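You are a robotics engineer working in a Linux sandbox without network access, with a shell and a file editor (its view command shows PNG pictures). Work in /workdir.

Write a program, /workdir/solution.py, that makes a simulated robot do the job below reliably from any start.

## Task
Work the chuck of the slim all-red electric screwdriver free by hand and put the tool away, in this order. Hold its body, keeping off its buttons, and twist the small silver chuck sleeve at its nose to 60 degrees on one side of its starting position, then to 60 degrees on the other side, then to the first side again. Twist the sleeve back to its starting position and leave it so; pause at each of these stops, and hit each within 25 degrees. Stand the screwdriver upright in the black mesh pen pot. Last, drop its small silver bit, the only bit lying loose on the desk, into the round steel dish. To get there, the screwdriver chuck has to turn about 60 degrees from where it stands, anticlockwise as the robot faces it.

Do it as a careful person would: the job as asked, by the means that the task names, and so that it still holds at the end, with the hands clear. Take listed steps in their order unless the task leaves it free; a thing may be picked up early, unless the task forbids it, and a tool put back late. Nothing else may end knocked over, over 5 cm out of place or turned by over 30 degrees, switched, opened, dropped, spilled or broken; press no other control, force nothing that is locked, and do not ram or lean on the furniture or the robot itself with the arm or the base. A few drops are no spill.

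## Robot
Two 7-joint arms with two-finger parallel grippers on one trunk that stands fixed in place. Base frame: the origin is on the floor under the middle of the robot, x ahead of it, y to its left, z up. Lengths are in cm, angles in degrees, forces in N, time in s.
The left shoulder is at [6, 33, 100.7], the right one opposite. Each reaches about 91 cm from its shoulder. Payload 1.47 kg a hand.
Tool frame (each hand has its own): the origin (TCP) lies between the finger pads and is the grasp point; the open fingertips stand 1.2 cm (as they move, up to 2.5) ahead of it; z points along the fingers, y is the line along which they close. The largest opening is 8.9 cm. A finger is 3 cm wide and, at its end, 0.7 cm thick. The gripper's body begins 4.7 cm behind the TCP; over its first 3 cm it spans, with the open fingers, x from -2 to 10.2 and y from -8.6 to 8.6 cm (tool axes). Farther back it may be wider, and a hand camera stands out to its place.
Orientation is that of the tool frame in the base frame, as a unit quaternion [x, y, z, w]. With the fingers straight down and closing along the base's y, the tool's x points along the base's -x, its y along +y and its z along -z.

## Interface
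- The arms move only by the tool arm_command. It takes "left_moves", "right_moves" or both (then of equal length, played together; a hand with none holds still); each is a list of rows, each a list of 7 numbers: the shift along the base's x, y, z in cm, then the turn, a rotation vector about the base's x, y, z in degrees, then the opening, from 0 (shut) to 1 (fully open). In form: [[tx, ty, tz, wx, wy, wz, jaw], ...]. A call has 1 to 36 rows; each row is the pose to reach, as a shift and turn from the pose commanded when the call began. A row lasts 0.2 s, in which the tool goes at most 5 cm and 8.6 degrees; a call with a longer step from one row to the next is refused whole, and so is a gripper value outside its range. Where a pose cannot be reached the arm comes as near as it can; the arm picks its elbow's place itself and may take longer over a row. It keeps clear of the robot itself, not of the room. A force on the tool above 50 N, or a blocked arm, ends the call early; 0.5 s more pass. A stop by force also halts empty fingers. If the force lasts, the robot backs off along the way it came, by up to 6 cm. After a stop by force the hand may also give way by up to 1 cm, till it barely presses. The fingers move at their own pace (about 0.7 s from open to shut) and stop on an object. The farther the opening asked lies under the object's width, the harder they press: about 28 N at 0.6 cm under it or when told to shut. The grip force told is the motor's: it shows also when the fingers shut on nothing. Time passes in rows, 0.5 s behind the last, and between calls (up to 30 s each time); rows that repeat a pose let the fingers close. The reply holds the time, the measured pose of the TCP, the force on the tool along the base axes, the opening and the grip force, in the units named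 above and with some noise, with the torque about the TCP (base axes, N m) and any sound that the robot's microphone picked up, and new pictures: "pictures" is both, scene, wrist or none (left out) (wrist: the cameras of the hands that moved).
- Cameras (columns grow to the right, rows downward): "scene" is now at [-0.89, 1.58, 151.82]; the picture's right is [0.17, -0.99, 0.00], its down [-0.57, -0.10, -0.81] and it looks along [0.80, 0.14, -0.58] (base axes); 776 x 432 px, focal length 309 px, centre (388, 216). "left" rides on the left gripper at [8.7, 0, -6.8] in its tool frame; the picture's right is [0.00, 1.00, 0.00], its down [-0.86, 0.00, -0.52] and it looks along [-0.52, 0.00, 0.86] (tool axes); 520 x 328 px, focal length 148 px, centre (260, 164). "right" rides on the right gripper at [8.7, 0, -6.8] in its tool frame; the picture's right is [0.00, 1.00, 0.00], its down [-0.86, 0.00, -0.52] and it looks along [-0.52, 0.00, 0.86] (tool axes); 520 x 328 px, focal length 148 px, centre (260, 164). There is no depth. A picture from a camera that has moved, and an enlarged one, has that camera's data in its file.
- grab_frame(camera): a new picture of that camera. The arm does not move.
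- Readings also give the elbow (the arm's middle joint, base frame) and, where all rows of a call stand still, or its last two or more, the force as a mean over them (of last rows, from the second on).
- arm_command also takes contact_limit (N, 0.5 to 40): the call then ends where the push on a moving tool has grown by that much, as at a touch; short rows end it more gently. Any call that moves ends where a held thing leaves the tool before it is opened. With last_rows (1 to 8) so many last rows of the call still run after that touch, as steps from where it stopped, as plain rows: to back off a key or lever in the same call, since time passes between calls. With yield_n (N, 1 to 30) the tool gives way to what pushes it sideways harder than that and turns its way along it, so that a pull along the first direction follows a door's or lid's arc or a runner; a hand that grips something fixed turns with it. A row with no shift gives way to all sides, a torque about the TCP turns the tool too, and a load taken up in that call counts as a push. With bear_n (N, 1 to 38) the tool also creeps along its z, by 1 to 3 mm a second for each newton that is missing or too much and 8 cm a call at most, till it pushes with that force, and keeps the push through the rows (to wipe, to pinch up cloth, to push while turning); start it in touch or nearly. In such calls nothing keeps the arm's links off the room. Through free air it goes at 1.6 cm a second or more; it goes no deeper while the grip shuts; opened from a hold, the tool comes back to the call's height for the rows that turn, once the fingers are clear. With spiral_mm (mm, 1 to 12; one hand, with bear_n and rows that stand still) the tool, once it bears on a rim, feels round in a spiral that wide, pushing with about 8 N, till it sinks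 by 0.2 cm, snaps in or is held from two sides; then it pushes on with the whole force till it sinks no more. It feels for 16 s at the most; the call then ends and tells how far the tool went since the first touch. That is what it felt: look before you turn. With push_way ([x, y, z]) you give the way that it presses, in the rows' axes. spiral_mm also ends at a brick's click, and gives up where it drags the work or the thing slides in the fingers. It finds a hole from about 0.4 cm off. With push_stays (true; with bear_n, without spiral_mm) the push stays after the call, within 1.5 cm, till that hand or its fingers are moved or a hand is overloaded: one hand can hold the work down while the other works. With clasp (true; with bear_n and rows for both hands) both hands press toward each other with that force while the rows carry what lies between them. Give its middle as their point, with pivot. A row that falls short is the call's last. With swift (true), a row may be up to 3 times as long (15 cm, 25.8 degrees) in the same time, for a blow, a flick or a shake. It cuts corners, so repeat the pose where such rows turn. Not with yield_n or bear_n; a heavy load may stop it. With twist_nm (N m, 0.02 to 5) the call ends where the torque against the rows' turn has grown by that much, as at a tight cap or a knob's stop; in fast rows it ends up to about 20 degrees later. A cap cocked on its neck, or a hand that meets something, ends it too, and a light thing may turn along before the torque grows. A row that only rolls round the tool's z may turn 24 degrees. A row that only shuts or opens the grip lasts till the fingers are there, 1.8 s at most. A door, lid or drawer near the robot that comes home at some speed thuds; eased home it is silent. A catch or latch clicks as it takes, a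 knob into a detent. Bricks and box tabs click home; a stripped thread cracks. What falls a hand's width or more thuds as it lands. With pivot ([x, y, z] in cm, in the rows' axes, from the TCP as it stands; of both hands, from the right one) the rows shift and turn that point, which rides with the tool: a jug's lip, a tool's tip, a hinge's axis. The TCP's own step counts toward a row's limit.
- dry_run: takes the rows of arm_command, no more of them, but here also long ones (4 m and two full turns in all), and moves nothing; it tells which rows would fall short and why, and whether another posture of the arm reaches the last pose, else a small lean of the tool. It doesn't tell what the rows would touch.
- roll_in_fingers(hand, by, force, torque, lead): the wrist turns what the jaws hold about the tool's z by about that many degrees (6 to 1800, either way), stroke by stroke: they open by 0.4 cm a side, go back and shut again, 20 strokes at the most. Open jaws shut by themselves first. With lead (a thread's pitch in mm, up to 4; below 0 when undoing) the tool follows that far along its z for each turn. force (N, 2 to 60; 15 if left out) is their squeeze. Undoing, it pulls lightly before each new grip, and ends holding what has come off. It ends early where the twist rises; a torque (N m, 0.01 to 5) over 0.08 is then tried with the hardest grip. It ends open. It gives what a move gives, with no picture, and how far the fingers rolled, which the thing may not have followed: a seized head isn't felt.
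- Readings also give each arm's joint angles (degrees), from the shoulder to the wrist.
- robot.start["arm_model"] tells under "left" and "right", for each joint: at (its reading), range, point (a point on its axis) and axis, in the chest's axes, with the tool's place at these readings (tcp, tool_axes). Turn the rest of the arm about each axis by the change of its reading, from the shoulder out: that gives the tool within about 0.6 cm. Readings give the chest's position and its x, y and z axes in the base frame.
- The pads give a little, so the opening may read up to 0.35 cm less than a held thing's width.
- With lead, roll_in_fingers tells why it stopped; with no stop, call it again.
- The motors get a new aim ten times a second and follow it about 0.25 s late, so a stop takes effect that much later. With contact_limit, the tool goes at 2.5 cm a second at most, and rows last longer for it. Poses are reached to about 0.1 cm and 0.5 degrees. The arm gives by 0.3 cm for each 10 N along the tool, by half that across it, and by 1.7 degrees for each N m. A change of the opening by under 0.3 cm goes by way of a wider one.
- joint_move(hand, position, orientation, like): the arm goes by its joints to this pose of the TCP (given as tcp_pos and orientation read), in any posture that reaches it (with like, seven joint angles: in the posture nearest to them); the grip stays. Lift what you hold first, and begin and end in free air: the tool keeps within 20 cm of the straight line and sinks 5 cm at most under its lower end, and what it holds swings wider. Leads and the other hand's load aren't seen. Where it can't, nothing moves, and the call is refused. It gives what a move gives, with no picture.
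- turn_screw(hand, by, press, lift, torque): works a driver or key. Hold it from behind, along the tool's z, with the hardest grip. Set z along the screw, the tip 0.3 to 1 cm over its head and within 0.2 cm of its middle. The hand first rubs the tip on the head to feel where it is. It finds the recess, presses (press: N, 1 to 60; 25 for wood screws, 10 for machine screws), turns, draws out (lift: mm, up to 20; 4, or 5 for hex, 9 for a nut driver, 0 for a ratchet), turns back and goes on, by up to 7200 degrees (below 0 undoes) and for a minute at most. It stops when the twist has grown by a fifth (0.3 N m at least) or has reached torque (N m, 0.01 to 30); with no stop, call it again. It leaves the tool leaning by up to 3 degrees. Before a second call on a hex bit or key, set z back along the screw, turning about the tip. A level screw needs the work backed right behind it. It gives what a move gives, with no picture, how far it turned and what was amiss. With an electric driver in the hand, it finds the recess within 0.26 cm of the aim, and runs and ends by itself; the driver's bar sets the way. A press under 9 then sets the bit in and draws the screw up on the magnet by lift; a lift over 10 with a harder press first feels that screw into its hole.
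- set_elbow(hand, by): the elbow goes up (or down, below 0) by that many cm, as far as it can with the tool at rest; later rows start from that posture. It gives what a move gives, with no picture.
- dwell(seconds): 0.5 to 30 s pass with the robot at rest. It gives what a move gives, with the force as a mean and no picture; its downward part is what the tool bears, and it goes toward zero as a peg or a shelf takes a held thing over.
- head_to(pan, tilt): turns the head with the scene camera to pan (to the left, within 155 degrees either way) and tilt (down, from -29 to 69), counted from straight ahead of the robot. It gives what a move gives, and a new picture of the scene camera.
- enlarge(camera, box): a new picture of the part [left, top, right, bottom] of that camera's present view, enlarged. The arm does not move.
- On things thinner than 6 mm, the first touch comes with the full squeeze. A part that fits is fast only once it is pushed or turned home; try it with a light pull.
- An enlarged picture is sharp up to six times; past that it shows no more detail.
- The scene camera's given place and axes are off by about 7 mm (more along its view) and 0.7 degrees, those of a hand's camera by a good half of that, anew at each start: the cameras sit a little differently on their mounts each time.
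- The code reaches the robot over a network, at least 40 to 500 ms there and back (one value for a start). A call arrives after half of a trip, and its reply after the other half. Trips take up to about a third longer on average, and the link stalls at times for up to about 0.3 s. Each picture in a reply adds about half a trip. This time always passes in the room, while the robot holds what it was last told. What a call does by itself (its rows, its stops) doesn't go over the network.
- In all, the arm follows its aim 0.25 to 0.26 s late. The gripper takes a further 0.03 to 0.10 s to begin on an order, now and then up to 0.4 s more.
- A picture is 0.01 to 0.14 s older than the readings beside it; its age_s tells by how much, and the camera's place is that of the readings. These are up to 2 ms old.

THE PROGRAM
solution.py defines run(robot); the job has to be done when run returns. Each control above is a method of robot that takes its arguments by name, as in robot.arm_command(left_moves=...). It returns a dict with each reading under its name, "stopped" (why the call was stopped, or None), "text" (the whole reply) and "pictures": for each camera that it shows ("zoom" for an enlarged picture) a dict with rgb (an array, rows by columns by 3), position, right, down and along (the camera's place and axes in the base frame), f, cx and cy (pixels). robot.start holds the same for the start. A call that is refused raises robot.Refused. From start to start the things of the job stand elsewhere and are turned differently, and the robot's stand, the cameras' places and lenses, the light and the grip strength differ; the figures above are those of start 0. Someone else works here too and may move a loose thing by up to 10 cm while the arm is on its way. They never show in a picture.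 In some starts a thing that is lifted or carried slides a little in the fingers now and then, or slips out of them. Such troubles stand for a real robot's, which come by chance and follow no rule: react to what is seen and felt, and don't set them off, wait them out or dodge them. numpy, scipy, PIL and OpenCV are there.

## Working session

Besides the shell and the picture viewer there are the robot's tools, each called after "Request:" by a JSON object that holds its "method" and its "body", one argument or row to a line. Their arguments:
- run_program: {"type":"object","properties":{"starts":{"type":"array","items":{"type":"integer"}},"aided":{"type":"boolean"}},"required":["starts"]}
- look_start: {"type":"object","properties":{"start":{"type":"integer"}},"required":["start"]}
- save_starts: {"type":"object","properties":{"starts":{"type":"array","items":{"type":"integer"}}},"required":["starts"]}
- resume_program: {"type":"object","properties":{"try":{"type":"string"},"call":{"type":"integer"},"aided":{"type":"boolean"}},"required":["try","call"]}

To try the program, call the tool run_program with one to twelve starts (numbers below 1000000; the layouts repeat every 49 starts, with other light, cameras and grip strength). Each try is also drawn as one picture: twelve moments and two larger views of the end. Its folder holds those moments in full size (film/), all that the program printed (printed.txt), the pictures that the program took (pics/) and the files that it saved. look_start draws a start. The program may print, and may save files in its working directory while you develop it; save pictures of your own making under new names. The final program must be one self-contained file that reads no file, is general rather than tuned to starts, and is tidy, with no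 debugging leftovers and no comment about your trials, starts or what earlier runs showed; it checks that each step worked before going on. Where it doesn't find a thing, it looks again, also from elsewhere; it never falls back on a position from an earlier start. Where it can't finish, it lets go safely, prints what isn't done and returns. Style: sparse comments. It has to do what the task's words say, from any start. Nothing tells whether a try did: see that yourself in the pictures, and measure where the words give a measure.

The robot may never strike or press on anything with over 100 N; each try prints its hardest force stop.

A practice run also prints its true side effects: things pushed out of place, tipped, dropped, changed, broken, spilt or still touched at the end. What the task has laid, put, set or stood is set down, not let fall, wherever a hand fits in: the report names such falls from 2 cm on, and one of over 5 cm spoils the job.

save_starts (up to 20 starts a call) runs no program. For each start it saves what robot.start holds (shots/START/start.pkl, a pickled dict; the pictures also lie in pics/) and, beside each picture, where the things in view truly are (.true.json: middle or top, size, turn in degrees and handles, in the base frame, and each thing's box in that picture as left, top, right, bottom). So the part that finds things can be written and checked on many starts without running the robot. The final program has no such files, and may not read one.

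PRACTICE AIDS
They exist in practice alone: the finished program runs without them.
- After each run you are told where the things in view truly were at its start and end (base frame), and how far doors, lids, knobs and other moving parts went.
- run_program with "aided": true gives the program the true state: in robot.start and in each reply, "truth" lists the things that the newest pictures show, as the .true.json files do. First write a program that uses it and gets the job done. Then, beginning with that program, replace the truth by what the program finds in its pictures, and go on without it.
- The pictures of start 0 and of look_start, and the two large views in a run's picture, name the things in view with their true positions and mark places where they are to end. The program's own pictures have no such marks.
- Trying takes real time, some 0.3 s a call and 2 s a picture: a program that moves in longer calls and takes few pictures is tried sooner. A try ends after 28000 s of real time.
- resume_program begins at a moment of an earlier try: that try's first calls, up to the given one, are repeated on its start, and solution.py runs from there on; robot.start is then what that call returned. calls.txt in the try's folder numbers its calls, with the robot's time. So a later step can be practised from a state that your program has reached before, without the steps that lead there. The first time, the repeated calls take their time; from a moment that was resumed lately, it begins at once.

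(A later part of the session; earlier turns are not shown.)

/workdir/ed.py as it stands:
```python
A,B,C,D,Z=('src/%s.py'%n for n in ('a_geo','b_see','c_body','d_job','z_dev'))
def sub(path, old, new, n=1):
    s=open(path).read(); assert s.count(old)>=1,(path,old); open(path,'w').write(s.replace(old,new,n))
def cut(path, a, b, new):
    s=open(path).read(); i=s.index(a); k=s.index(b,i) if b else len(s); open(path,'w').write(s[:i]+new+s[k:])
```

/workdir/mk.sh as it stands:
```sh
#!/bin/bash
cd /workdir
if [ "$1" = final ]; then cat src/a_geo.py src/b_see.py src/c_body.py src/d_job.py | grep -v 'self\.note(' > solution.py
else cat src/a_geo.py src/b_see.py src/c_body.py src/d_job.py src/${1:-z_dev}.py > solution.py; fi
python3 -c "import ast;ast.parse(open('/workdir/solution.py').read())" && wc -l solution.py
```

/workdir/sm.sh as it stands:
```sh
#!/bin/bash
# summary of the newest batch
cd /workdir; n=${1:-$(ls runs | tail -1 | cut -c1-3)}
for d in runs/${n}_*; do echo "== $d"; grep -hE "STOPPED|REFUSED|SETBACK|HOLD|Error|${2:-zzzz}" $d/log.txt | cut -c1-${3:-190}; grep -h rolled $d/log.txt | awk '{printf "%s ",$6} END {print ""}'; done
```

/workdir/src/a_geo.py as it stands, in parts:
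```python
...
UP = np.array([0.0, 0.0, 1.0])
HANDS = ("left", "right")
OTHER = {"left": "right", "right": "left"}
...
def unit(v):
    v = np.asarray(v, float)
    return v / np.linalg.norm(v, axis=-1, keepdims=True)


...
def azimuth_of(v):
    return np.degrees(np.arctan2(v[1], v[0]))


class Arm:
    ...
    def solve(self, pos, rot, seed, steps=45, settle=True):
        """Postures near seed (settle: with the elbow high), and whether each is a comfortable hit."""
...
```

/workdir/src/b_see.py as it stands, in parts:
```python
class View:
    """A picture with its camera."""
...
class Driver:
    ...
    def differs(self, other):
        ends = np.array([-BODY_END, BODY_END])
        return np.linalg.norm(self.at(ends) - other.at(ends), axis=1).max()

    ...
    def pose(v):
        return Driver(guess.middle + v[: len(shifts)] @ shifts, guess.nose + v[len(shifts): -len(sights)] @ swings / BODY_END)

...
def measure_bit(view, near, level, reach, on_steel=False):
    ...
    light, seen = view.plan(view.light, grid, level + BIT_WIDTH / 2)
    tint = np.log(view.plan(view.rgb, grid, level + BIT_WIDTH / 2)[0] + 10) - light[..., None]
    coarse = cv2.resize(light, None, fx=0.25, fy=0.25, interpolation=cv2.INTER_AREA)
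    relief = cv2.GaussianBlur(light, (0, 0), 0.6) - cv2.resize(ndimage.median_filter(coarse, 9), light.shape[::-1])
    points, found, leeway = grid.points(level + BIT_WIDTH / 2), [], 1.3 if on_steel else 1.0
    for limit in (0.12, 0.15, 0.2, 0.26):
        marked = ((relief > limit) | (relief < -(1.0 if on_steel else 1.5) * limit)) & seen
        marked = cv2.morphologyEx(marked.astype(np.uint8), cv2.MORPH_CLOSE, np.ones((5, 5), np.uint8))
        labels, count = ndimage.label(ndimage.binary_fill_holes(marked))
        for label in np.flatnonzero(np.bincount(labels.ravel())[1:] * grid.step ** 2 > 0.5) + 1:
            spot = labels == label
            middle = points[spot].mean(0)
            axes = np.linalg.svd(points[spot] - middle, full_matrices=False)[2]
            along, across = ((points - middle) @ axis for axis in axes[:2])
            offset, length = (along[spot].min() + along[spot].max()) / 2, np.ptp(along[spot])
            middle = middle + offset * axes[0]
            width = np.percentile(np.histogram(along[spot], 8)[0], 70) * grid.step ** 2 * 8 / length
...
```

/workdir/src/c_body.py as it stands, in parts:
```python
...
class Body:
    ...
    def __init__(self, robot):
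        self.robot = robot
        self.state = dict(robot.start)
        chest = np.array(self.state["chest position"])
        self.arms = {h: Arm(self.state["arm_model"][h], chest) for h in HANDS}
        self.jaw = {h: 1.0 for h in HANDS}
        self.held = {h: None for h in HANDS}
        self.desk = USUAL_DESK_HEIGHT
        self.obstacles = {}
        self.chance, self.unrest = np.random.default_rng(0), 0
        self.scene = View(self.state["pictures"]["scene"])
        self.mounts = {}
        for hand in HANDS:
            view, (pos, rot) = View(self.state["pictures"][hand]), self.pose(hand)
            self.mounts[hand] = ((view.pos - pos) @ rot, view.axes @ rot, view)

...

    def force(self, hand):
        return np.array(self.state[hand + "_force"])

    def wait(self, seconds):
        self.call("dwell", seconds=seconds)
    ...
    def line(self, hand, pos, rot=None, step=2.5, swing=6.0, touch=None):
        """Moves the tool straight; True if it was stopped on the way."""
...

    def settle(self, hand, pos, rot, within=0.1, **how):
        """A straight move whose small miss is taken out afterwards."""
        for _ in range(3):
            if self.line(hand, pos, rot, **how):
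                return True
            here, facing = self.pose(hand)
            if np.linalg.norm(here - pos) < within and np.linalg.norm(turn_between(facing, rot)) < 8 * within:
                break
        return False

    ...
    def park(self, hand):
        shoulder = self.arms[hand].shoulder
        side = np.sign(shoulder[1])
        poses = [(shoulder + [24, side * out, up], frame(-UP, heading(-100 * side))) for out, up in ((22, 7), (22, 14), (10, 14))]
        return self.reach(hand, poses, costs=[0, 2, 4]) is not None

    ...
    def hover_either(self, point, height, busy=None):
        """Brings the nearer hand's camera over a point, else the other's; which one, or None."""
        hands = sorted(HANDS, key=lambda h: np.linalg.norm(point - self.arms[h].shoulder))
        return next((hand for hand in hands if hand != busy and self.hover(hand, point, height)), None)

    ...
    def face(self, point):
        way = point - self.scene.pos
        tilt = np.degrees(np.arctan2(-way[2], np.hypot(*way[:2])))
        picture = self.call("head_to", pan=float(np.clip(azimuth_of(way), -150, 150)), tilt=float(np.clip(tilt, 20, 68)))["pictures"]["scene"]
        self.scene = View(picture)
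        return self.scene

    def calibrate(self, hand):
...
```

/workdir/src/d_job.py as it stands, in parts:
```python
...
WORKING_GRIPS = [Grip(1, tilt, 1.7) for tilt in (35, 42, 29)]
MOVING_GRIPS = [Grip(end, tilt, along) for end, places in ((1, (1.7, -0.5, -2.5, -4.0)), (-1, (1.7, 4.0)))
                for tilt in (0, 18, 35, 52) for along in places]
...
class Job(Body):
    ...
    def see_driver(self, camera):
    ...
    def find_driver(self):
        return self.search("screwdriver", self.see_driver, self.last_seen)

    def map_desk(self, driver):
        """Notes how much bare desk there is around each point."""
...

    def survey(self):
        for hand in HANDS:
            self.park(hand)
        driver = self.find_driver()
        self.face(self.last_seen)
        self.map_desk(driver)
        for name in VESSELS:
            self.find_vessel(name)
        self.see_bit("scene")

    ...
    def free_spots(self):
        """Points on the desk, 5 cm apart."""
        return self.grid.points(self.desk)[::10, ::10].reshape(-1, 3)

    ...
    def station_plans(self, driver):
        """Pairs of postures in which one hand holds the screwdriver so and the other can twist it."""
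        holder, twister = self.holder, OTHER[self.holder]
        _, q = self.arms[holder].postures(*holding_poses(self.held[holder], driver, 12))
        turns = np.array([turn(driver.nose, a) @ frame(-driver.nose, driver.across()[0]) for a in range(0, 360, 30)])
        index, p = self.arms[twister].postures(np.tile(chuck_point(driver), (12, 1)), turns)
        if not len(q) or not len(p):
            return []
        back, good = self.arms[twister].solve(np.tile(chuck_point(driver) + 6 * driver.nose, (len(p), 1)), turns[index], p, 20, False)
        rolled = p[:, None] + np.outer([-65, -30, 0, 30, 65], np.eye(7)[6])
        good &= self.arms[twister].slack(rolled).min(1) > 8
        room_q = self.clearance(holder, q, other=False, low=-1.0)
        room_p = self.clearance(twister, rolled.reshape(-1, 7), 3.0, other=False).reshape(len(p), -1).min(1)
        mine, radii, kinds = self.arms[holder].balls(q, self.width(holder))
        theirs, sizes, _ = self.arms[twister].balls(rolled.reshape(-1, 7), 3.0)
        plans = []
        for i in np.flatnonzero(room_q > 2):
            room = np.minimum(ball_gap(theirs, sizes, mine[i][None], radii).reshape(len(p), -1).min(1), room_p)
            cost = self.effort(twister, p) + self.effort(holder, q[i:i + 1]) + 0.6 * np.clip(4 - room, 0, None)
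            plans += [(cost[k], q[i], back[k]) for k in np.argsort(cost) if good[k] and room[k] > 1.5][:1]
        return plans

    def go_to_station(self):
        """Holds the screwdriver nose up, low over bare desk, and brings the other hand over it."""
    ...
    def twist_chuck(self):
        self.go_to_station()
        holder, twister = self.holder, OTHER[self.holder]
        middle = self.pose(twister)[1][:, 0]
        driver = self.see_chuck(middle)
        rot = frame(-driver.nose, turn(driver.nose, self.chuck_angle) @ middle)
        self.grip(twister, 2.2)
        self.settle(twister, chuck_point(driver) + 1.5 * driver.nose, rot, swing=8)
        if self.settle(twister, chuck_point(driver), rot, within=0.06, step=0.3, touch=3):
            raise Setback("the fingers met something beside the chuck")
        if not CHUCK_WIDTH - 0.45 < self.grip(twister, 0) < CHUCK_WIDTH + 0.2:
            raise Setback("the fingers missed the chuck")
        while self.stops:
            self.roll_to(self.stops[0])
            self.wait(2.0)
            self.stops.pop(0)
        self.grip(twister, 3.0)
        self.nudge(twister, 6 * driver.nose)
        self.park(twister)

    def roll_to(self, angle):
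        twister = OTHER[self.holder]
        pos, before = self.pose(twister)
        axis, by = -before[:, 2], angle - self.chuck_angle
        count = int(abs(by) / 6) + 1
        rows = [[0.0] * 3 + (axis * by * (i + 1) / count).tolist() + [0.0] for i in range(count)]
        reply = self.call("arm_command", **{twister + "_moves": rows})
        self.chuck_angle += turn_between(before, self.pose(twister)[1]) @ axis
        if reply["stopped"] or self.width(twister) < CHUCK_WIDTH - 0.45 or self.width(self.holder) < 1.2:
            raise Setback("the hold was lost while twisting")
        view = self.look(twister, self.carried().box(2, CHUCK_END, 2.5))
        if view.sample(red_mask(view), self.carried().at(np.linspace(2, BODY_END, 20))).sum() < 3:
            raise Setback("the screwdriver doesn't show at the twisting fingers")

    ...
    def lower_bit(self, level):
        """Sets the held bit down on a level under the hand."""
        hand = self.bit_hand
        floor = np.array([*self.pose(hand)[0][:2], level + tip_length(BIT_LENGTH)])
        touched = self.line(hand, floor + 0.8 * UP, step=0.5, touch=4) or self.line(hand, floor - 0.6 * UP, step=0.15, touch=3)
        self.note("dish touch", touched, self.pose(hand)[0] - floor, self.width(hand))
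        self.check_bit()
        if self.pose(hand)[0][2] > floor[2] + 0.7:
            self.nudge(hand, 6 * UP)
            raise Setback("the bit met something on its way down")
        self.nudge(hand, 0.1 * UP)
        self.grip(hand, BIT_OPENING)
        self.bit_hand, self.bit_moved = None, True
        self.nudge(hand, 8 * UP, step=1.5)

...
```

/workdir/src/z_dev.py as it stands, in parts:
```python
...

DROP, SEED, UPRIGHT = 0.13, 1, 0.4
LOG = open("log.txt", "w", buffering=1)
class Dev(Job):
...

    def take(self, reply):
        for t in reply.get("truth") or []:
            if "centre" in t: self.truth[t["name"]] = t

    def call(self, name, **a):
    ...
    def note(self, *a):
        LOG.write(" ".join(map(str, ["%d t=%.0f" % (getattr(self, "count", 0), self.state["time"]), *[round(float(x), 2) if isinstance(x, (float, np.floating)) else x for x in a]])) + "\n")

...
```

```bash
cd /workdir && cat > /tmp/e7.py <<'EOF'
exec(open('ed.py').read())
sub(D, '(-1, (1.7, 4.0)))', '(-1, (1.7, 4.0, 7.0)))')
sub(C, '''        self.scene = View(self.state["pictures"]["scene"])
''', '''        self.scene, self.head_turn = View(self.state["pictures"]["scene"]), np.eye(3)
''')
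sub(C, '''        picture = self.call("head_to", pan=float(np.clip(azimuth_of(way), -150, 150)), tilt=float(np.clip(tilt, 20, 68)))["pictures"]["scene"]
        self.scene = View(picture)
        return self.scene
''', '''        reply = self.call("head_to", pan=float(np.clip(azimuth_of(way), -150, 150)), tilt=float(np.clip(tilt, 20, 68)))
        self.scene = View(reply["pictures"]["scene"])
        self.scene.axes = self.head_turn @ self.scene.axes
''')
sub(D, '''    def survey(self):
        for hand in HANDS:
            self.park(hand)
        driver = self.find_driver()
        self.face(self.last_seen)
        self.map_desk(driver)
''', '''    def calibrate_head(self):
        """Corrects the head camera's axes by where a hand sees the screwdriver, unless that is moved meanwhile."""
        self.face(self.last_seen)
        before = self.see_driver("scene")
        hand = before and self.hover_either(self.last_seen, 28)
        if not hand:
            return
        close = self.see_driver(hand)
        self.park(hand)
        after = self.see_driver("scene")
        if close and after and after.differs(before) < 1 and after.differs(close) < 8:
            seen, true = (unit(self.scene.axes @ ([*d.middle[:2], after.middle[2]] - self.scene.pos)) for d in (after, close))
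            self.head_turn = Rotation.from_rotvec(np.cross(true, seen)).as_matrix() @ self.head_turn
            self.face(self.last_seen)

    def survey(self):
        for hand in HANDS:
            self.park(hand)
        self.find_driver()
        self.calibrate_head()
        driver = self.find_driver()
        self.face(self.last_seen)
        self.map_desk(driver)
''')
sub(Z, 'DROP, SEED, UPRIGHT = 0.13, 1, 0.4', 'DROP, SEED, UPRIGHT = 0, 1, 0')
EOF
python3 /tmp/e7.py; ./mk.sh; grep -n "= self.face\|face(.*)\." src/[a-d]*.py
```

```text
1791 solution.py
```

Request:
{"method": "run_program", "body": {
  "starts": [34,6,47,46,12,29],
  "aided": true
}}

```text
start 34: the program ran to its end; ended at 242 s after 186 calls; force stops 0; side effects: none; picture: runs/033_start34/film.png
truly, at the start (base frame, cm): red electric screwdriver middle [68.8, 3.8, 75.9], turned -152.0 degrees; pen pot top [59.9, -30.9, 75.4], turned 130.0 degrees; dish top [65.0, 42.1, 76.4], turned 13.0 degrees; steel parts dish middle [65.0, 42.1, 77.1], turned 13.0 degrees; pen pot middle [59.9, -30.9, 79.9], turned 130.0 degrees; drive adapter cable middle [80.7, 33.3, 75.5]
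truly, at the end (base frame, cm): red electric screwdriver middle [59.9, -30.0, 83.6], turned 18.0 degrees; pen pot top [59.9, -30.9, 75.4], turned 130.0 degrees; fitted cross bit middle [65.9, 42.7, 76.6], turned -61.0 degrees; dish top [65.0, 42.1, 76.4], turned 13.0 degrees
truly, parts that move: screwdriver chuck turns from 0 (shut) to 360 (open) degrees: 0 at the start, -59.8 to 60.2 on the way, 0.5 at the end; screwdriver tighten button slides from 0 (shut) to 1 (open) mm: -0 at the start, -0 to -0 on the way, -0 at the end; screwdriver loosen button slides from 0 (shut) to 1 (open) mm: -0 at the start, -0 to -0 on the way, -0 at the end; keyboard right arrow key slides from 0 (shut) to 3 (open) mm: -0 at the start, -0 to -0 on the way, -0 at the end; keyboard down arrow key slides from 0 (shut) to 3 (open) mm: -0 at the start, -0 to -0 on the way, -0 at the end; keyboard left arrow key slides from 0 (shut) to 3 (open) mm: -0 at the start, -0 to -0 on the way, -0 at the end; keyboard second shift key slides from 0 (shut) to 3 (open) mm: -0 at the start, -0 to -0 on the way, -0 at the end; keyboard enter key slides from 0 (shut) to 3 (open) mm: -0 at the start, -0 to -0 on the way, -0 at the end
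Setback: the screwdriver slipped out.
The chuck is worked free, the screwdriver stands in the pot and the bit lies in the dish.

start 6: the program ran to its end; ended at 188 s after 155 calls; force stops 0; side effects: none; picture: runs/033_start6/film.png
truly, at the start (base frame, cm): red electric screwdriver middle [59.5, 7.6, 75.9], turned -146.0 degrees; pen pot top [70.3, -17.0, 75.4], turned -11.0 degrees; dish top [67.7, 25.5, 76.4], turned -27.0 degrees; steel parts dish middle [67.7, 25.5, 77.1], turned -27.0 degrees; pen pot middle [70.3, -17.0, 79.9], turned -11.0 degrees
truly, at the end (base frame, cm): red electric screwdriver middle [71.0, -17.1, 83.6], turned -52.0 degrees; fitted cross bit middle [67.5, 25.4, 76.6], turned -91.0 degrees; dish top [67.7, 25.5, 76.4], turned -27.0 degrees
truly, parts that move: screwdriver chuck turns from 0 (shut) to 360 (open) degrees: 0 at the start, -60.1 to 59.4 on the way, -0.5 at the end; screwdriver loosen button slides from 0 (shut) to 1 (open) mm: -0 at the start, -0 to -0 on the way, -0 at the end; screwdriver tighten button slides from 0 (shut) to 1 (open) mm: -0 at the start, -0 to -0 on the way, -0 at the end; keyboard second shift key slides from 0 (shut) to 3 (open) mm: -0 at the start, -0 to -0 on the way, -0 at the end; keyboard enter key slides from 0 (shut) to 3 (open) mm: -0 at the start, -0 to -0 on the way, -0 at the end; mouse main button slides from 0 (shut) to 1 (open) mm: -0 at the start, -0 to -0 on the way, -0 at the end; keyboard backslash key slides from 0 (shut) to 3 (open) mm: -0 at the start, -0 to -0 on the way, -0 at the end; keyboard right arrow key slides from 0 (shut) to 3 (open) mm: -0 at the start, -0 to -0 on the way, -0 at the end
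The chuck is worked free, the screwdriver stands in the pot and the bit lies in the dish.

start 47: the program ran to its end; ended at 234 s after 182 calls; force stops 0; side effects: none; picture: runs/033_start47/film.png
truly, at the start (base frame, cm): red electric screwdriver middle [43.4, -52.7, 75.9], turned 101.0 degrees; dish top [58.7, -41.0, 76.4], turned -176.0 degrees; steel parts dish middle [58.7, -41.0, 77.1], turned -176.0 degrees; pen pot middle [26.0, -65.9, 79.9], turned -137.0 degrees; keyboard right arrow key middle [70.2, -66.1, 77.1], slid to -0.0 (shut 0.0, open 0.3); keyboard left arrow key middle [72.9, -63.5, 77.1], slid to -0.0 (shut 0.0, open 0.3); keyboard second control key middle [74.3, -62.1, 77.1], slid to -0.0 (shut 0.0, open 0.3)
truly, at the end (base frame, cm): red electric screwdriver middle [25.0, -66.0, 83.6], turned 7.0 degrees; fitted cross bit middle [58.9, -41.3, 76.6], turned -122.0 degrees; dish top [58.7, -41.0, 76.4], turned -176.0 degrees; pen pot middle [26.0, -65.9, 79.9], turned -137.0 degrees; steel parts dish middle [58.7, -41.0, 77.1], turned -176.0 degrees
truly, parts that move: keyboard right arrow key slides from 0 (shut) to 3 (open) mm: -0 at the start, -0 to -0 on the way, -0 at the end; keyboard left arrow key slides from 0 (shut) to 3 (open) mm: -0 at the start, -0 to -0 on the way, -0 at the end; keyboard second control key slides from 0 (shut) to 3 (open) mm: -0 at the start, -0 to -0 on the way, -0 at the end; keyboard down arrow key slides from 0 (shut) to 3 (open) mm: -0 at the start, -0 to -0 on the way, -0 at the end; screwdriver chuck turns from 0 (shut) to 360 (open) degrees: 0 at the start, -59.6 to 60.5 on the way, 0.4 at the end; screwdriver loosen button slides from 0 (shut) to 1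 (open) mm: -0 at the start, -0 to -0 on the way, -0 at the end; screwdriver tighten button slides from 0 (shut) to 1 (open) mm: -0 at the start, -0 to -0 on the way, -0 at the end; mouse menu button slides from 0 (shut) to 1 (open) mm: -0 at the start, -0 to -0 on the way, -0 at the end
Setback: the right arm was stopped (right hand): the held thing left the tool; the commanded pose is now the measured one.
The chuck is worked free, the screwdriver stands in the pot and the bit lies in the dish.

start 46: the program ran to its end; ended at 241 s after 180 calls; force stops 0; side effects: none; picture: runs/033_start46/film.png
truly, at the start (base frame, cm): red electric screwdriver middle [61.3, 9.6, 75.9], turned -149.0 degrees; pen pot top [64.1, -11.6, 75.4], turned -97.0 degrees; dish top [67.2, 47.1, 76.4], turned 102.0 degrees; pen pot middle [64.1, -11.6, 79.9], turned -97.0 degrees
truly, at the end (base frame, cm): red electric screwdriver middle [65.1, -12.1, 83.6], turned -33.0 degrees; fitted cross bit middle [67.2, 46.8, 76.6], turned 118.0 degrees; dish top [67.2, 47.1, 76.4], turned 102.0 degrees
truly, parts that move: screwdriver chuck turns from 0 (shut) to 360 (open) degrees: 0 at the start, -60.7 to 59.6 on the way, -0.5 at the end; screwdriver loosen button slides from 0 (shut) to 1 (open) mm: -0 at the start, -0 to -0 on the way, -0 at the end; screwdriver tighten button slides from 0 (shut) to 1 (open) mm: -0 at the start, -0 to -0 on the way, -0 at the end; keyboard second shift key slides from 0 (shut) to 3 (open) mm: -0 at the start, -0 to -0 on the way, -0 at the end; keyboard enter key slides from 0 (shut) to 3 (open) mm: -0 at the start, -0 to -0 on the way, -0 at the end; keyboard space key slides from 0 (shut) to 3 (open) mm: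 -0 at the start, -0 to -0 on the way, -0 at the end; keyboard backspace key slides from 0 (shut) to 3 (open) mm: -0 at the start, -0 to -0 on the way, -0 at the end; keyboard right arrow key slides from 0 (shut) to 3 (open) mm: -0 at the start, -0 to -0 on the way, -0 at the end
The chuck is worked free, the screwdriver stands in the pot and the bit lies in the dish.

start 12: the program ran to its end; ended at 252 s after 182 calls; force stops 0; side effects: none; picture: runs/033_start12/film.png
truly, at the start (base frame, cm): red electric screwdriver middle [43.9, -2.8, 75.9], turned 165.0 degrees; pen pot top [57.3, -17.3, 75.4], turned -123.0 degrees; dish top [47.5, 40.3, 76.4], turned 131.0 degrees; pen pot middle [57.3, -17.3, 79.9], turned -123.0 degrees; steel parts dish middle [47.5, 40.3, 77.1], turned 131.0 degrees; black adapter plug middle [69.5, -10.6, 75.4], turned -160.0 degrees; marker pen middle [67.5, -26.0, 75.9], turned -84.0 degrees
truly, at the end (base frame, cm): red electric screwdriver middle [58.1, -17.4, 83.6], turned 145.0 degrees; pen pot top [57.3, -17.2, 75.4], turned -124.0 degrees; fitted cross bit middle [47.4, 39.9, 76.6], turned -62.0 degrees; dish top [47.5, 40.3, 76.4], turned 131.0 degrees; steel parts dish middle [47.5, 40.3, 77.1], turned 131.0 degrees
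truly, parts that move: screwdriver chuck turns from 0 (shut) to 360 (open) degrees: 0 at the start, -60.4 to 59.9 on the way, -0.1 at the end; screwdriver loosen button slides from 0 (shut) to 1 (open) mm: -0 at the start, -0 to -0 on the way, -0 at the end; screwdriver tighten button slides from 0 (shut) to 1 (open) mm: -0 at the start, -0 to -0 on the way, -0 at the end; mouse menu button slides from 0 (shut) to 1 (open) mm: -0 at the start, -0 to -0 on the way, -0 at the end; mouse main button slides from 0 (shut) to 1 (open) mm: -0 at the start, -0 to -0 on the way, -0 at the end; keyboard right arrow key slides from 0 (shut) to 3 (open) mm: -0 at the start, -0 to -0 on the way, -0 at the end; keyboard down arrow key slides from 0 (shut) to 3 (open) mm: -0 at the start, -0 to -0 on the way, -0 at the end; keyboard page down key slides from 0 (shut) to 3 (open) mm: -0 at the start, -0 to -0 on the way, -0 at the end
Setback: the screwdriver slipped out.
The chuck is worked free, the screwdriver stands in the pot and the bit lies in the dish.

start 29: the program ran to its end; ended at 201 s after 154 calls; force stops 0; side effects: none; picture: runs/033_start29/film.png
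truly, at the start (base frame, cm): red electric screwdriver middle [45.3, -0.4, 75.9], turned 128.0 degrees; pen pot top [61.7, -16.7, 75.4], turned 102.0 degrees; dish top [58.2, 47.8, 76.4], turned -173.0 degrees; pen pot middle [61.7, -16.7, 79.9], turned 102.0 degrees; steel parts dish middle [58.2, 47.8, 77.1], turned -173.0 degrees
truly, at the end (base frame, cm): red electric screwdriver middle [62.3, -17.4, 83.6], turned -48.0 degrees; pen pot top [61.7, -16.7, 75.4], turned 102.0 degrees; fitted cross bit middle [57.8, 48.0, 76.6], turned -61.0 degrees; dish top [58.2, 47.8, 76.4], turned -173.0 degrees; steel parts dish middle [58.2, 47.8, 77.1], turned -173.0 degrees
truly, parts that move: screwdriver chuck turns from 0 (shut) to 360 (open) degrees: 0 at the start, -59.9 to 59.8 on the way, -0.4 at the end; screwdriver loosen button slides from 0 (shut) to 1 (open) mm: -0 at the start, -0 to -0 on the way, -0 at the end; screwdriver tighten button slides from 0 (shut) to 1 (open) mm: -0 at the start, -0 to -0 on the way, -0 at the end; mouse main button slides from 0 (shut) to 1 (open) mm: -0 at the start, -0 to -0 on the way, -0 at the end; keyboard second shift key slides from 0 (shut) to 3 (open) mm: -0 at the start, -0 to -0 on the way, -0 at the end; keyboard right arrow key slides from 0 (shut) to 3 (open) mm: -0 at the start, -0 to -0 on the way, -0 at the end; mouse menu button slides from 0 (shut) to 1 (open) mm: -0 at the start, -0 to -0 on the way, -0 at the end; keyboard down arrow key slides from 0 (shut) to 3 (open) mm: -0 at the start, -0 to -0 on the way, -0 at the end
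The chuck is worked free, the screwdriver stands in the pot and the bit lies in the dish.
```

```bash
cd /workdir && ./sm.sh 033 'see_driver scene|see (pot|dish) scene \[|see_bit scene|TRUTH|END' 150
```

```text
== runs/033_start12
7 t=8 see_driver scene mid [-0.49 -0.49  0.  ]
10 t=10 see_driver scene mid [-0.43 -0.44  0.  ]
18 t=19 see_driver scene mid [-0.42 -0.44  0.  ]
21 t=22 see_driver scene mid [0.02 0.09 0.  ]
25 t=24 see pot scene [-0.23  0.01]
27 t=24 see dish scene [0.43 0.05]
29 t=24 see_bit scene [0.38 0.04 0.01]
31 t=24 see_driver scene mid [0.01 0.1  0.  ]
52 t=62 STOPPED arm_command stopped in row 5 (right hand): the held thing left the tool; the commanded pose is now the measured one
52 t=62 SETBACK the screwdriver slipped out [('left', 8.87, array([ 29.99,  54.99, 107.69])), ('right', 0.0, array([42.06, -2.33, 81.01]))]
55 t=64 TRUTH ('red elect', [43.9, -2.8, 75.9], 0, 164.0) ('fitted cr', [46.6, 15.0, 75.2], 90, -90.0)
63 t=78 see_driver scene mid [ 0.03  0.13 -0.  ]
152 t=206 see_bit scene [ 0.4   0.04 -0.01]
181 t=249 END ('red elect', [58.1, -17.4, 83.6], 90) ('pen pot', [57.3, -17.2, 79.9], 0) ('fitted cr', [47.4, 39.9, 76.6], 90) ('steel par', [47.5, 40
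59.9 -60.4 59.9 -0.2 
== runs/033_start29
7 t=8 see_driver scene mid [2.37 0.51 0.  ]
10 t=10 see_driver scene mid [1.73 0.33 0.  ]
18 t=20 see_driver scene mid [1.73 0.33 0.  ]
21 t=22 see_driver scene mid [0.08 0.25 0.  ]
25 t=24 see pot scene [0.56 0.61]
27 t=24 see dish scene [-1.75  0.38]
29 t=24 see_bit scene [-0.5   0.37  0.01]
31 t=24 see_driver scene mid [0.06 0.3  0.  ]
124 t=158 see_bit scene [-0.48  0.38 -0.01]
153 t=198 END ('red elect', [62.3, -17.4, 83.6], 90) ('pen pot', [61.7, -16.7, 79.9], 0) ('fitted cr', [57.8, 48.0, 76.6], 90) ('steel par', [58.2, 47
59.8 -59.9 59.8 -0.5 
== runs/033_start34
6 t=7 see_driver scene mid [-4.67 -2.37  0.  ]
9 t=9 see_driver scene mid [-4.76 -2.03  0.  ]
17 t=19 see_driver scene mid [-4.76 -2.03  0.  ]
20 t=21 see_driver scene mid [0.55 0.13 0.  ]
34 t=37 see dish scene [0.91 0.41]
36 t=37 see_bit scene [0.57 0.26 0.01]
38 t=37 see_driver scene mid [0.47 0.17 0.  ]
59 t=70 SETBACK the screwdriver slipped out [('left', 8.88, array([ 30.02,  55.02, 107.72])), ('right', 0.0, array([67.11,  2.87, 80.96]))]
62 t=72 TRUTH ('red elect', [68.6, 4.1, 75.9], 0, -152.0) ('fitted cr', [61.6, 10.0, 75.2], 90, -90.0)
70 t=83 see_driver scene mid [ 0.51  0.17 -0.  ]
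156 t=199 see_bit scene [0.59 0.26 0.01]
185 t=238 END ('red elect', [59.9, -30.0, 83.6], 90) ('pen pot', [59.9, -30.9, 79.9], 0) ('fitted cr', [65.9, 42.7, 76.6], 90) ('steel par', [65.0, 42
60.2 -59.8 59.9 0.4 
== runs/033_start46
7 t=8 see_driver scene mid [-2.36 -0.01  0.  ]
10 t=10 see_driver scene mid [-2.02  0.38  0.  ]
18 t=20 see_driver scene mid [-2.02  0.38  0.  ]
21 t=22 see_driver scene mid [ 0.05 -0.28  0.  ]
25 t=24 see pot scene [-0.07 -0.04]
27 t=24 see dish scene [ 0.13 -0.55]
31 t=24 see_bit scene [ 0.19 -0.3   0.01]
33 t=24 see_driver scene mid [ 0.07 -0.27  0.  ]
125 t=167 see_bit scene [ 0.21 -0.3  -0.  ]
179 t=237 END ('red elect', [65.1, -12.1, 83.6], 90) ('pen pot', [64.1, -11.6, 79.9], 0) ('fitted cr', [67.2, 46.8, 76.6], 90) ('steel par', [67.2, 47
59.6 -60.6 59.4 -0.5 
== runs/033_start47
7 t=11 see_driver scene mid [-1.18  0.18  0.  ]
10 t=12 see_driver scene mid [-1.07 -0.11  0.  ]
16 t=17 see_driver scene mid [-1.07 -0.1   0.  ]
19 t=18 see_driver scene mid [-0.12  0.14  0.  ]
23 t=20 see pot scene [-0.1  0.4]
25 t=20 see dish scene [-0.17  0.17]
27 t=20 see_bit scene [0.07 0.01 0.01]
29 t=20 see_driver scene mid [-0.12  0.15  0.  ]
53 t=57 STOPPED joint_move stopped (right hand): the held thing left the tool; the commanded pose is now the measured one
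53 t=57 SETBACK the right arm was stopped (right hand): the held thing left the tool; the commanded pose is now the measured one [('left', 8.87, array
56 t=59 TRUTH ('red elect', [46.4, -53.5, 75.9], 180, 98.0) ('fitted cr', [50.6, -50.6, 75.2], 90, -135.0)
63 t=70 see_driver scene mid [-0.09  0.07 -0.01]
154 t=186 see_bit scene [ 0.07 -0.01 -0.  ]
181 t=230 END ('red elect', [25.0, -66.0, 83.6], 90) ('pen pot', [26.0, -65.9, 79.9], 0) ('fitted cr', [58.9, -41.3, 76.6], 90) ('steel par', [58.7, -
60.5 -59.6 60.4 0.3 
== runs/033_start6
7 t=8 see_driver scene mid [-0.09  1.7   0.  ]
10 t=10 see_driver scene mid [-0.46  1.24  0.  ]
18 t=18 see_driver scene mid [-0.46  1.24  0.  ]
21 t=20 see_driver scene mid [-0.01 -0.24  0.  ]
25 t=22 see pot scene [-0.26 -0.58]
27 t=22 see dish scene [ 0.15 -0.21]
29 t=22 see_bit scene [ 0.15 -0.17  0.01]
31 t=22 see_driver scene mid [-0.01 -0.23  0.  ]
124 t=145 see_bit scene [ 0.19 -0.18 -0.02]
154 t=185 END ('red elect', [71.0, -17.1, 83.6], 90) ('pen pot', [70.3, -16.9, 79.9], 0) ('fitted cr', [67.5, 25.4, 76.6], 90) ('steel par', [67.7, 25
59.1 -60.1 59.4 -0.6 
```

```bash
cd /workdir && for s in 033_start12 033_start34 031_start44 031_start48 033_start29; do echo == $s; grep -E "grip |see_tail|touch level|hold w|SETBACK" runs/$s/log.txt | head -11 | cut -c1-130; done; sed -n 48,54p runs/033_start12/calls.txt | cut -c1-260
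```

```text
== 033_start12
41 t=42 grip right Grip(end=1, tilt=35, along=1.7) 0.28 True
45 t=51 see_tail mid [ 0.01 -0.01  0.19]
47 t=53 see_tail mid [ 0.04 -0.02  0.19]
49 t=57 touch level 75.0 seen 75.19
52 t=62 SETBACK the screwdriver slipped out [('left', 8.87, array([ 29.99,  54.99, 107.69])), ('right', 0.0, array([42.06, -2.33, 
73 t=88 grip right Grip(end=1, tilt=35, along=1.7) 0.3 True
77 t=96 see_tail mid [ 0.03 -0.01  0.21]
80 t=99 see_tail mid [ 0.03 -0.01  0.21]
82 t=103 touch level 74.98 seen 75.21
86 t=107 hold w=1.82 mid [ 0.08  0.03 -0.03]
91 t=116 hold w=1.82 mid [ 0.01 -0.01  0.07]
== 033_start34
48 t=52 grip right Grip(end=1, tilt=35, along=1.7) 0.54 True
52 t=60 see_tail mid [0.02 0.02 0.17]
54 t=62 see_tail mid [ 0.03 -0.01  0.17]
56 t=66 touch level 75.0 seen 75.17
59 t=70 SETBACK the screwdriver slipped out [('left', 8.88, array([ 30.02,  55.02, 107.72])), ('right', 0.0, array([67.11,  2.87, 
80 t=91 grip right Grip(end=1, tilt=35, along=1.7) 0.53 True
84 t=99 see_tail mid [0.02 0.   0.16]
86 t=101 see_tail mid [0.04 0.02 0.16]
88 t=105 touch level 75.01 seen 75.16
92 t=109 hold w=1.79 mid [0.03 0.05 0.02]
96 t=114 hold w=1.79 mid [-0.02 -0.    0.  ]
== 031_start44
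26 t=20 grip left Grip(end=1, tilt=35, along=1.7) 0.61 True
30 t=28 see_tail mid [ 0.02 -0.05  0.17]
32 t=29 see_tail mid [ 0.02 -0.05  0.17]
34 t=33 touch level 75.01 seen 75.17
37 t=36 SETBACK the screwdriver slipped out [('left', 0.0, array([66.08, -4.1 , 81.05])), ('right', 8.88, array([ 30.04, -54.99, 1
58 t=56 grip left Grip(end=1, tilt=35, along=1.7) 0.56 True
62 t=63 see_tail mid [ 0.02 -0.03  0.18]
64 t=65 see_tail mid [ 0.04 -0.03  0.18]
66 t=69 touch level 75.02 seen 75.18
70 t=73 hold w=1.78 mid [ 0.04 -0.06  0.01]
73 t=78 hold w=1.78 mid [ 0.03  0.01 -0.05]
== 031_start48
28 t=29 grip right Grip(end=1, tilt=35, along=1.7) 0.94 True
33 t=40 see_tail mid [-0.02  0.04  0.19]
35 t=43 see_tail mid [-0.    0.01  0.19]
37 t=47 touch level 75.0 seen 75.19
40 t=52 SETBACK the screwdriver slipped out [('left', 8.87, array([ 29.98,  54.97, 107.67])), ('right', 0.0, array([58.08, -5.75, 
62 t=73 grip right Grip(end=1, tilt=35, along=1.7) 0.94 True
67 t=85 see_tail mid [0.02 0.09 0.19]
69 t=87 see_tail mid [-0.01  0.07  0.19]
71 t=91 touch level 75.01 seen 75.19
75 t=96 hold w=1.78 mid [0.   0.02 0.04]
80 t=104 hold w=1.78 mid [-0.02  0.03 -0.  ]
== 033_start29
43 t=44 grip right Grip(end=1, tilt=35, along=1.7) 0.63 True
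48 t=52 see_tail mid [ 0.01 -0.04  0.17]
50 t=54 see_tail mid [ 0.03 -0.06  0.17]
52 t=58 touch level 74.98 seen 75.17
56 t=62 hold w=1.80 mid [ 0.06 -0.03  0.01]
60 t=69 hold w=1.80 mid [-0.    0.05  0.  ]
92 t=124 hold w=1.80 mid [-0.02  0.08 -0.04]
98 t=129 hold w=1.80 mid [-0.03 -0.01 -0.12]
102 t=132 hold w=1.80 mid [ 0.03  0.01 -0.04]
48 54.6 s arm_command
49 57.2 s arm_command
50 58.1 s arm_command
51 59.6 s arm_command
52 61.8 s arm_command
53 63.5 s dwell
54 63.7 s grab_frame
```

```bash
cd /workdir && ./mk.sh final && (python3 -m pyflakes solution.py 2>&1 | head); awk 'length>130 {print FILENAME": "FNR": "length}' src/[a-d]_*.py | wc -l; awk 'length>130 {print FILENAME":"FNR": "$0}' src/[a-d]_*.py; python3 - <<'EOF'
import ast,re,collections
s=open('/workdir/solution.py').read(); t=ast.parse(s)
names=[n.name for n in ast.walk(t) if isinstance(n,(ast.FunctionDef,ast.ClassDef))]
for n in t.body:
    if isinstance(n,ast.Assign):
        names+=[x.id for x in ast.walk(n.targets[0]) if isinstance(x,ast.Name)]
names+=re.findall(r'self\.(\w+)',s)
for n in sorted(set(names)):
    if len(re.findall(r'\b'+n+r'\b',s))<2: print('unused',n)
for f in ast.walk(t):
    if isinstance(f,ast.FunctionDef):
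        st=collections.Counter(x.id for x in ast.walk(f) if isinstance(x,ast.Name) and isinstance(x.ctx,ast.Store)); ld={x.id for x in ast.walk(f) if isinstance(x,ast.Name) and isinstance(x.ctx,ast.Load)}
        u=[k for k in list(st)+[a.arg for a in f.args.args] if k not in ld and k not in('_','self')]
        if u: print(f.name,u)
EOF
```

```text
1658 solution.py
python3.13: No module named pyflakes
14
src/a_geo.py:159:     side += [(0, half + 1.2, tip - 4.3, 1.6, FINGER), (0, half + 2.3, tip - 5.8, 1.6, FINGER), (0, 4.4 + 0.3 * width, -4.3, 1.5, HAND),
src/a_geo.py:162:     middle = [(0, 0, -6.5, 2.4, HAND), (6, 0, -10, 1.5, HAND), (0, 0, -17, 4.5, HAND), (0, 0, -21, 5, HAND), (0, 0, -25, 5.5, HAND)]
src/b_see.py:172:     fall = np.clip(-np.gradient(ndimage.map_coordinates(redness, probes.T[::-1], order=1, mode="nearest"), axis=0), 1e-6, None) ** 3
src/b_see.py:228:     _, labels, stats, _ = cv2.connectedComponentsWithStats(cv2.morphologyEx(red_mask(view), cv2.MORPH_CLOSE, np.ones((3, 3), np.uint8)))
src/b_see.py:378:     best = np.max(scores, 0) * allowed * (cv2.erode(seen.astype(np.uint8), np.ones((3, 3), np.uint8), iterations=int(2 / grid.step)) > 0)
src/c_body.py:106:         cramped = np.clip(25 - arm.slack(q), 0, None) + np.clip(55 - q[:, 3], 0, None) + 0.3 * np.clip(np.abs(q[:, 4]) - 100, 0, None)
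src/c_body.py:132:             middle = arm.place(tops[0] + share * (tops[1] - tops[0]), raised[0] + share * (raised[1] - raised[0])) if pieces > 1 else []
src/d_job.py:300:                 back, good = arm.solve(pos[index] - 10 * unit(rot[index, :, 2] * [1, 1, 0]), rot[index], q, steps=25, settle=False)
src/d_job.py:435:         back, good = self.arms[twister].solve(np.tile(chuck_point(driver) + 6 * driver.nose, (len(p), 1)), turns[index], p, 20, False)
src/d_job.py:481:             self.line(twister, chuck_point(guess) + 3.5 * guess.nose, frame(-guess.nose, turn(guess.nose, roll) @ middle), swing=8)
src/d_job.py:559:         stopped = self.line(hand, pos + 1.0 * UP, rot, step=0.5, touch=4) or self.line(hand, pos - 0.8 * UP, rot, step=0.15, touch=3)
src/d_job.py:728:         return measure_bit(self.look(hand, dish + DISH_RADIUS * circle(12)), dish, dish[2], DISH_RADIUS - 1.8, on_steel=True) is not None
src/d_job.py:809:                 self.note("SETBACK", trouble if isinstance(trouble, Setback) else "Error " + traceback.format_exc()[-600:], [(h, round(self.width(h), 2), self.pose(h)[0]) for h in HANDS])
src/d_job.py:823:         left = ["twist the chuck"] * bool(self.stops) + ["stand the screwdriver in the pot"] * ("screwdriver" not in self.obstacles)
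unused force
measure_bit ['count']
station_plans ['kinds']
go_to_station ['holder']
twist_chuck ['holder']
roll_to ['pos']
stand_in_pot ['stopped']
lower_bit ['touched']
```

```bash
cd /workdir && grep -n "solve(" src/[a-d]_*.py | cut -c1-170; awk 'length>120' src/[a-d]_*.py | wc -l
```

```text
src/a_geo.py:84:    def solve(self, pos, rot, seed, steps=45, settle=True):
src/a_geo.py:120:        q, good = self.solve(pos[index], rot[index], seeds)
src/a_geo.py:130:            step = J @ np.linalg.solve(J.transpose(0, 2, 1) @ J + 20 * np.eye(3), (pos - p)[..., None])
src/c_body.py:129:            tops, good = arm.solve(raised, turns, ends, steps=20, settle=False)
src/d_job.py:202:        high, good = arm.solve(short, rot[index], low, steps=25, settle=False)
src/d_job.py:232:                above, good = self.arms[hand].solve(pos + height * UP, rot, q, steps=25, settle=False)
src/d_job.py:254:            low, good = self.arms[hand].solve(*grasp_pose(driver, grip), self.joints(hand), steps=25, settle=False)
src/d_job.py:300:                back, good = arm.solve(pos[index] - 10 * unit(rot[index, :, 2] * [1, 1, 0]), rot[index], q, steps=25, settle=False)
src/d_job.py:383:        good = arm.solve(pos[index] - UP, rot[index], q, steps=20, settle=False)[1] & (self.clearance(hand, q) > 1)
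src/d_job.py:435:        back, good = self.arms[twister].solve(np.tile(chuck_point(driver) + 6 * driver.nose, (len(p), 1)), turns[index], p, 20, False)
src/d_job.py:646:                high, good = arm.solve(pos[index] + 10 * UP, rots[index], low, steps=25, settle=False)
56
```

```bash
cd /workdir && cat > /tmp/e8.py <<'EOF'
exec(open('ed.py').read())
import re
sub(A, 'def solve(self, pos, rot, seed, steps=45, settle=True):', 'def solve(self, pos, rot, seed, steps=25, settle=False):')
sub(A, 'q, good = self.solve(pos[index], rot[index], seeds)', 'q, good = self.solve(pos[index], rot[index], seeds, steps=45, settle=True)')
for p in (C, D):
    s=open(p).read(); s=re.sub(r', steps=2[05], settle=False\)', ')', s).replace('p, 20, False)', 'p)'); open(p,'w').write(s)
sub(C, '''    def force(self, hand):
        return np.array(self.state[hand + "_force"])

''', '')
sub(Z, '''    def take(self, reply):''', '''    def force(self, hand):
        return np.array(self.state[hand + "_force"])

    def take(self, reply):''')
sub(B, 'labels, count = ndimage.label(ndimage.binary_fill_holes(marked))', 'labels, _ = ndimage.label(ndimage.binary_fill_holes(marked))')
sub(D, 'mine, radii, kinds = self.arms[holder]', 'mine, radii, _ = self.arms[holder]')
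sub(D, '''        holder, twister = self.holder, OTHER[self.holder]
        spots = self.free_spots()''', '''        twister = OTHER[self.holder]
        spots = self.free_spots()''')
sub(D, '''        self.go_to_station()
        holder, twister = self.holder, OTHER[self.holder]
''', '''        self.go_to_station()
        twister = OTHER[self.holder]
''')
sub(D, 'pos, before = self.pose(twister)\n', 'before = self.pose(twister)[1]\n')
sub(C, '''    def settle(self''', '''    def feel_down(self, hand, pos, rot=None):
        """Lowers the tool till it touches, gently from a little over pos to a little under it."""
        if not self.line(hand, pos + 0.9 * UP, rot, step=0.5, touch=4):
            self.line(hand, pos - 0.7 * UP, rot, step=0.15, touch=3)

    def settle(self''')
sub(D, '''        stopped = self.line(hand, pos + 1.0 * UP, rot, step=0.5, touch=4) or self.line(hand, pos - 0.8 * UP, rot, step=0.15, touch=3)
        self.note("lowered", stopped, ''', '''        self.feel_down(hand, pos, rot)
        self.note("lowered", ''')
sub(D, '''        touched = self.line(hand, floor + 0.8 * UP, step=0.5, touch=4) or self.line(hand, floor - 0.6 * UP, step=0.15, touch=3)
        self.note("dish touch", touched, ''', '''        self.feel_down(hand, floor)
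        self.note("dish touch", ''')
EOF
python3 /tmp/e8.py; awk 'length>120 && !/self.note/ {print FILENAME":"FNR":"$0}' src/[a-d]_*.py | sed 's/src\///'
```

```text
a_geo.py:119:        seeds[:, 6] = (Rotation.from_matrix(rot[index] @ R.transpose(0, 2, 1)).as_rotvec(degrees=True) * axes[:, 6]).sum(1)
a_geo.py:131:            q[:, :4] = np.clip(q[:, :4] + np.clip(np.degrees(step[..., 0]), -10, 10), self.low[:4] + 4, self.high[:4] - 4)
a_geo.py:146:        centres = np.concatenate([p[:, None] + local[:, :3] @ R.transpose(0, 2, 1), np.stack([l[0] for l in links], 1)], 1)
a_geo.py:159:    side += [(0, half + 1.2, tip - 4.3, 1.6, FINGER), (0, half + 2.3, tip - 5.8, 1.6, FINGER), (0, 4.4 + 0.3 * width, -4.3, 1.5, HAND),
a_geo.py:162:    middle = [(0, 0, -6.5, 2.4, HAND), (6, 0, -10, 1.5, HAND), (0, 0, -17, 4.5, HAND), (0, 0, -21, 5, HAND), (0, 0, -25, 5.5, HAND)]
b_see.py:71:    found = optimize.minimize(cost, start, method="Nelder-Mead", options=dict(initial_simplex=simplex, xatol=0.005, fatol=1e-4))
b_see.py:77:    edges = (((1.5, 0.3, 1.18), (1.5, 0.78, 1.18), (0, 0, 1), 8), ((1.2, 0.085, 1.155), (-1.1, 0.085, 1.155), (0, -1, 0), 10),
b_see.py:78:             ((-1.47, 0.085, 0.8), (-1.47, 0.085, -2.0), (0, -1, 0), 12), ((1.5, 0.88, 1.1), (1.5, 0.88, -0.2), (0, 1, 0), 8))
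b_see.py:79:    points = np.vstack([(np.linspace(a, b, n) + [0, width / 2, 0]) * [1, s, 1] for s in (1, -1) for a, b, _, n in edges])
b_see.py:84:        outer, inner = (view.sample(image, (points + g * normals - shift[..., None, :]) @ tool.T + tcp) for g in (gap, -gap))
b_see.py:139:    return ((weak | glare) & (cv2.dilate((strong | glare).astype(np.uint8), np.ones((9, 9), np.uint8)) > 0)).astype(np.uint8)
b_see.py:167:    inward = np.column_stack([g[rows, columns] for g in np.gradient(cv2.GaussianBlur(red.astype(np.float32), (0, 0), 1.5))[::-1]])
b_see.py:172:    fall = np.clip(-np.gradient(ndimage.map_coordinates(redness, probes.T[::-1], order=1, mode="nearest"), axis=0), 1e-6, None) ** 3
b_see.py:181:    The rows of shifts and swings are the ways in which its middle and its ends may be off, each about as long as is likely.
b_see.py:189:        return Driver(guess.middle + v[: len(shifts)] @ shifts, guess.nose + v[len(shifts): -len(sights)] @ swings / BODY_END)
b_see.py:228:    _, labels, stats, _ = cv2.connectedComponentsWithStats(cv2.morphologyEx(red_mask(view), cv2.MORPH_CLOSE, np.ones((3, 3), np.uint8)))
b_see.py:244:            driver = fit_standing(view, WHOLE, Driver(tops[reaches.argmax()] - BODY_RADIUS * outward - BODY_END * UP, UP))
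b_see.py:312:    return ring_score(view, places, ((DISH_HEIGHT - 0.05, DISH_RADIUS - 0.1, 0.65), (DISH_FLOOR, 6.2, 0.35))) - 0.5 * clutter
b_see.py:339:    inside = [np.clip((size / 2 - np.abs(w - middle)) / step + 0.5, 0, 1) for w, (middle, size) in ((u, along), (v, across))]
b_see.py:356:    plain = smooth & (np.linalg.norm(tint - np.median(tint[around], 0), axis=2) < 0.14) & (brighter < 0.6) & (brighter > -0.7)
b_see.py:377:        scores.append(0.5 * bar + 0.5 * mean(np.minimum(bright, 0.7), (0, 2.6), (0, BIT_WIDTH)) - 1.5 * beyond - 2 * beside)
b_see.py:378:    best = np.max(scores, 0) * allowed * (cv2.erode(seen.astype(np.uint8), np.ones((3, 3), np.uint8), iterations=int(2 / grid.step)) > 0)
c_body.py:36:        return np.array(self.state[hand + "_tcp_pos"]), Rotation.from_quat(self.state[hand + "_orientation"]).as_matrix()
c_body.py:89:        centres, radii, kinds = self.arms[hand].balls(q, self.width(hand) if width is None else width, held or self.held[hand])
c_body.py:93:            gaps.append((pillar_gap(centres, foot, radius, height) - radii)[:, moving & ~small if name in skip else moving])
c_body.py:108:        cramped = np.clip(25 - arm.slack(q), 0, None) + np.clip(55 - q[:, 3], 0, None) + 0.3 * np.clip(np.abs(q[:, 4]) - 100, 0, None)
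c_body.py:134:            middle = arm.place(tops[0] + share * (tops[1] - tops[0]), raised[0] + share * (raised[1] - raised[0])) if pieces > 1 else []
c_body.py:148:        tools = [pos[:, None] + 7 * rot.transpose(0, 2, 1) for pos, rot, *_ in map(self.arms[hand].forward, (path, straight))]
c_body.py:180:        cost = self.effort(hand, q) + 0.3 * np.clip(4 - room, 0, None) + (0 if costs is None else np.asarray(costs)[index])
c_body.py:189:        poses = [(shoulder + [24, side * out, up], frame(-UP, heading(-100 * side))) for out, up in ((22, 7), (22, 14), (10, 14))]
c_body.py:205:        return self.reach(hand, poses, costs=[4 * (rot @ axes[2])[2] + 2 * rot[2, 2] for _, rot in poses], need=2.5) is not None
d_job.py:6:# Grips on the lying body: the end that the wrist tilts to (1 for the nose), that tilt, and how far that way the pads reach.
d_job.py:20:    return driver.middle + grip.along * way - (BODY_RADIUS - DESK_GAP) * UP - [*corners[0, :2], corners[:, 2].min()], rot
d_job.py:59:        spots += [self.obstacles[name][0] + 16 * heading(a) for name in VESSELS if name in self.obstacles for a in (-90, 0, 90)]
d_job.py:140:            seen, true = (unit(self.scene.axes @ ([*d.middle[:2], after.middle[2]] - self.scene.pos)) for d in (after, close))
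d_job.py:175:            ground = here + np.outer(moved, there - here) + np.outer(bow * np.sin(np.pi * moved), np.cross(UP, there - here))
d_job.py:179:            grazing = (centres[..., 2] - radii < self.desk + CLUTTER_HEIGHT) & (self.grid.lookup(self.room, centres) < 1)
d_job.py:209:        """Hands, grips and postures for the lying screwdriver, the best first; a working grip also serves for the pot."""
d_job.py:306:            return next((hand for _, hand, q in sorted(plans, key=lambda plan: plan[0])[:6] if self.travel(hand, q)), None)
d_job.py:333:            if self.settle(hand, driver.middle - rot @ held.middle - back * unit(rot[:, 2] * [1, 1, 0]), rot, step=0.5, touch=3):
d_job.py:360:        """Poses for the held screwdriver on bare desk, nose more or less to the robot, with their costs; the best first."""
d_job.py:388:            plans += zip(cost + self.effort(hand, postures) + (again[0][0] if again else 50), postures, itertools.repeat(k))
d_job.py:435:        back, good = self.arms[twister].solve(np.tile(chuck_point(driver) + 6 * driver.nose, (len(p), 1)), turns[index], p)
d_job.py:458:                 + 0.3 * np.clip(12 - room, 0, None) + 0.2 * np.clip(12 - gap, 0, None) + 0.15 * np.clip(far - 64, 0, None))
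d_job.py:481:            self.line(twister, chuck_point(guess) + 3.5 * guess.nose, frame(-guess.nose, turn(guess.nose, roll) @ middle), swing=8)
d_job.py:641:        behind_dish = np.clip(10 - np.linalg.norm((pos + 5 * rots[:, :, 0] - self.obstacles["dish"][0])[:, :2], axis=1), 0, None)
d_job.py:649:                cost = self.effort(hand, low) + 2 * np.clip(1.5 - room, 0, None) + behind_dish[index] + (0 if to_dish else 20)
d_job.py:667:            if np.linalg.norm(bit[0] - before[0]) < 4 and abs(bit[1] @ before[1]) > 0.9 and self.close_on_bit(hand, *bit):
d_job.py:728:        return measure_bit(self.look(hand, dish + DISH_RADIUS * circle(12)), dish, dish[2], DISH_RADIUS - 1.8, on_steel=True) is not None
d_job.py:774:            self.last_seen, self.was_upright = np.array([*self.carried().middle[:2], self.desk]), self.carried().nose[2] > 0.6
d_job.py:794:            self.reach(self.bit_hand, [(spot + 9 * UP, frame(-UP, heading(a))) for spot in spots for a in range(0, 360, 90)])
d_job.py:823:        left = ["twist the chuck"] * bool(self.stops) + ["stand the screwdriver in the pot"] * ("screwdriver" not in self.obstacles)
```

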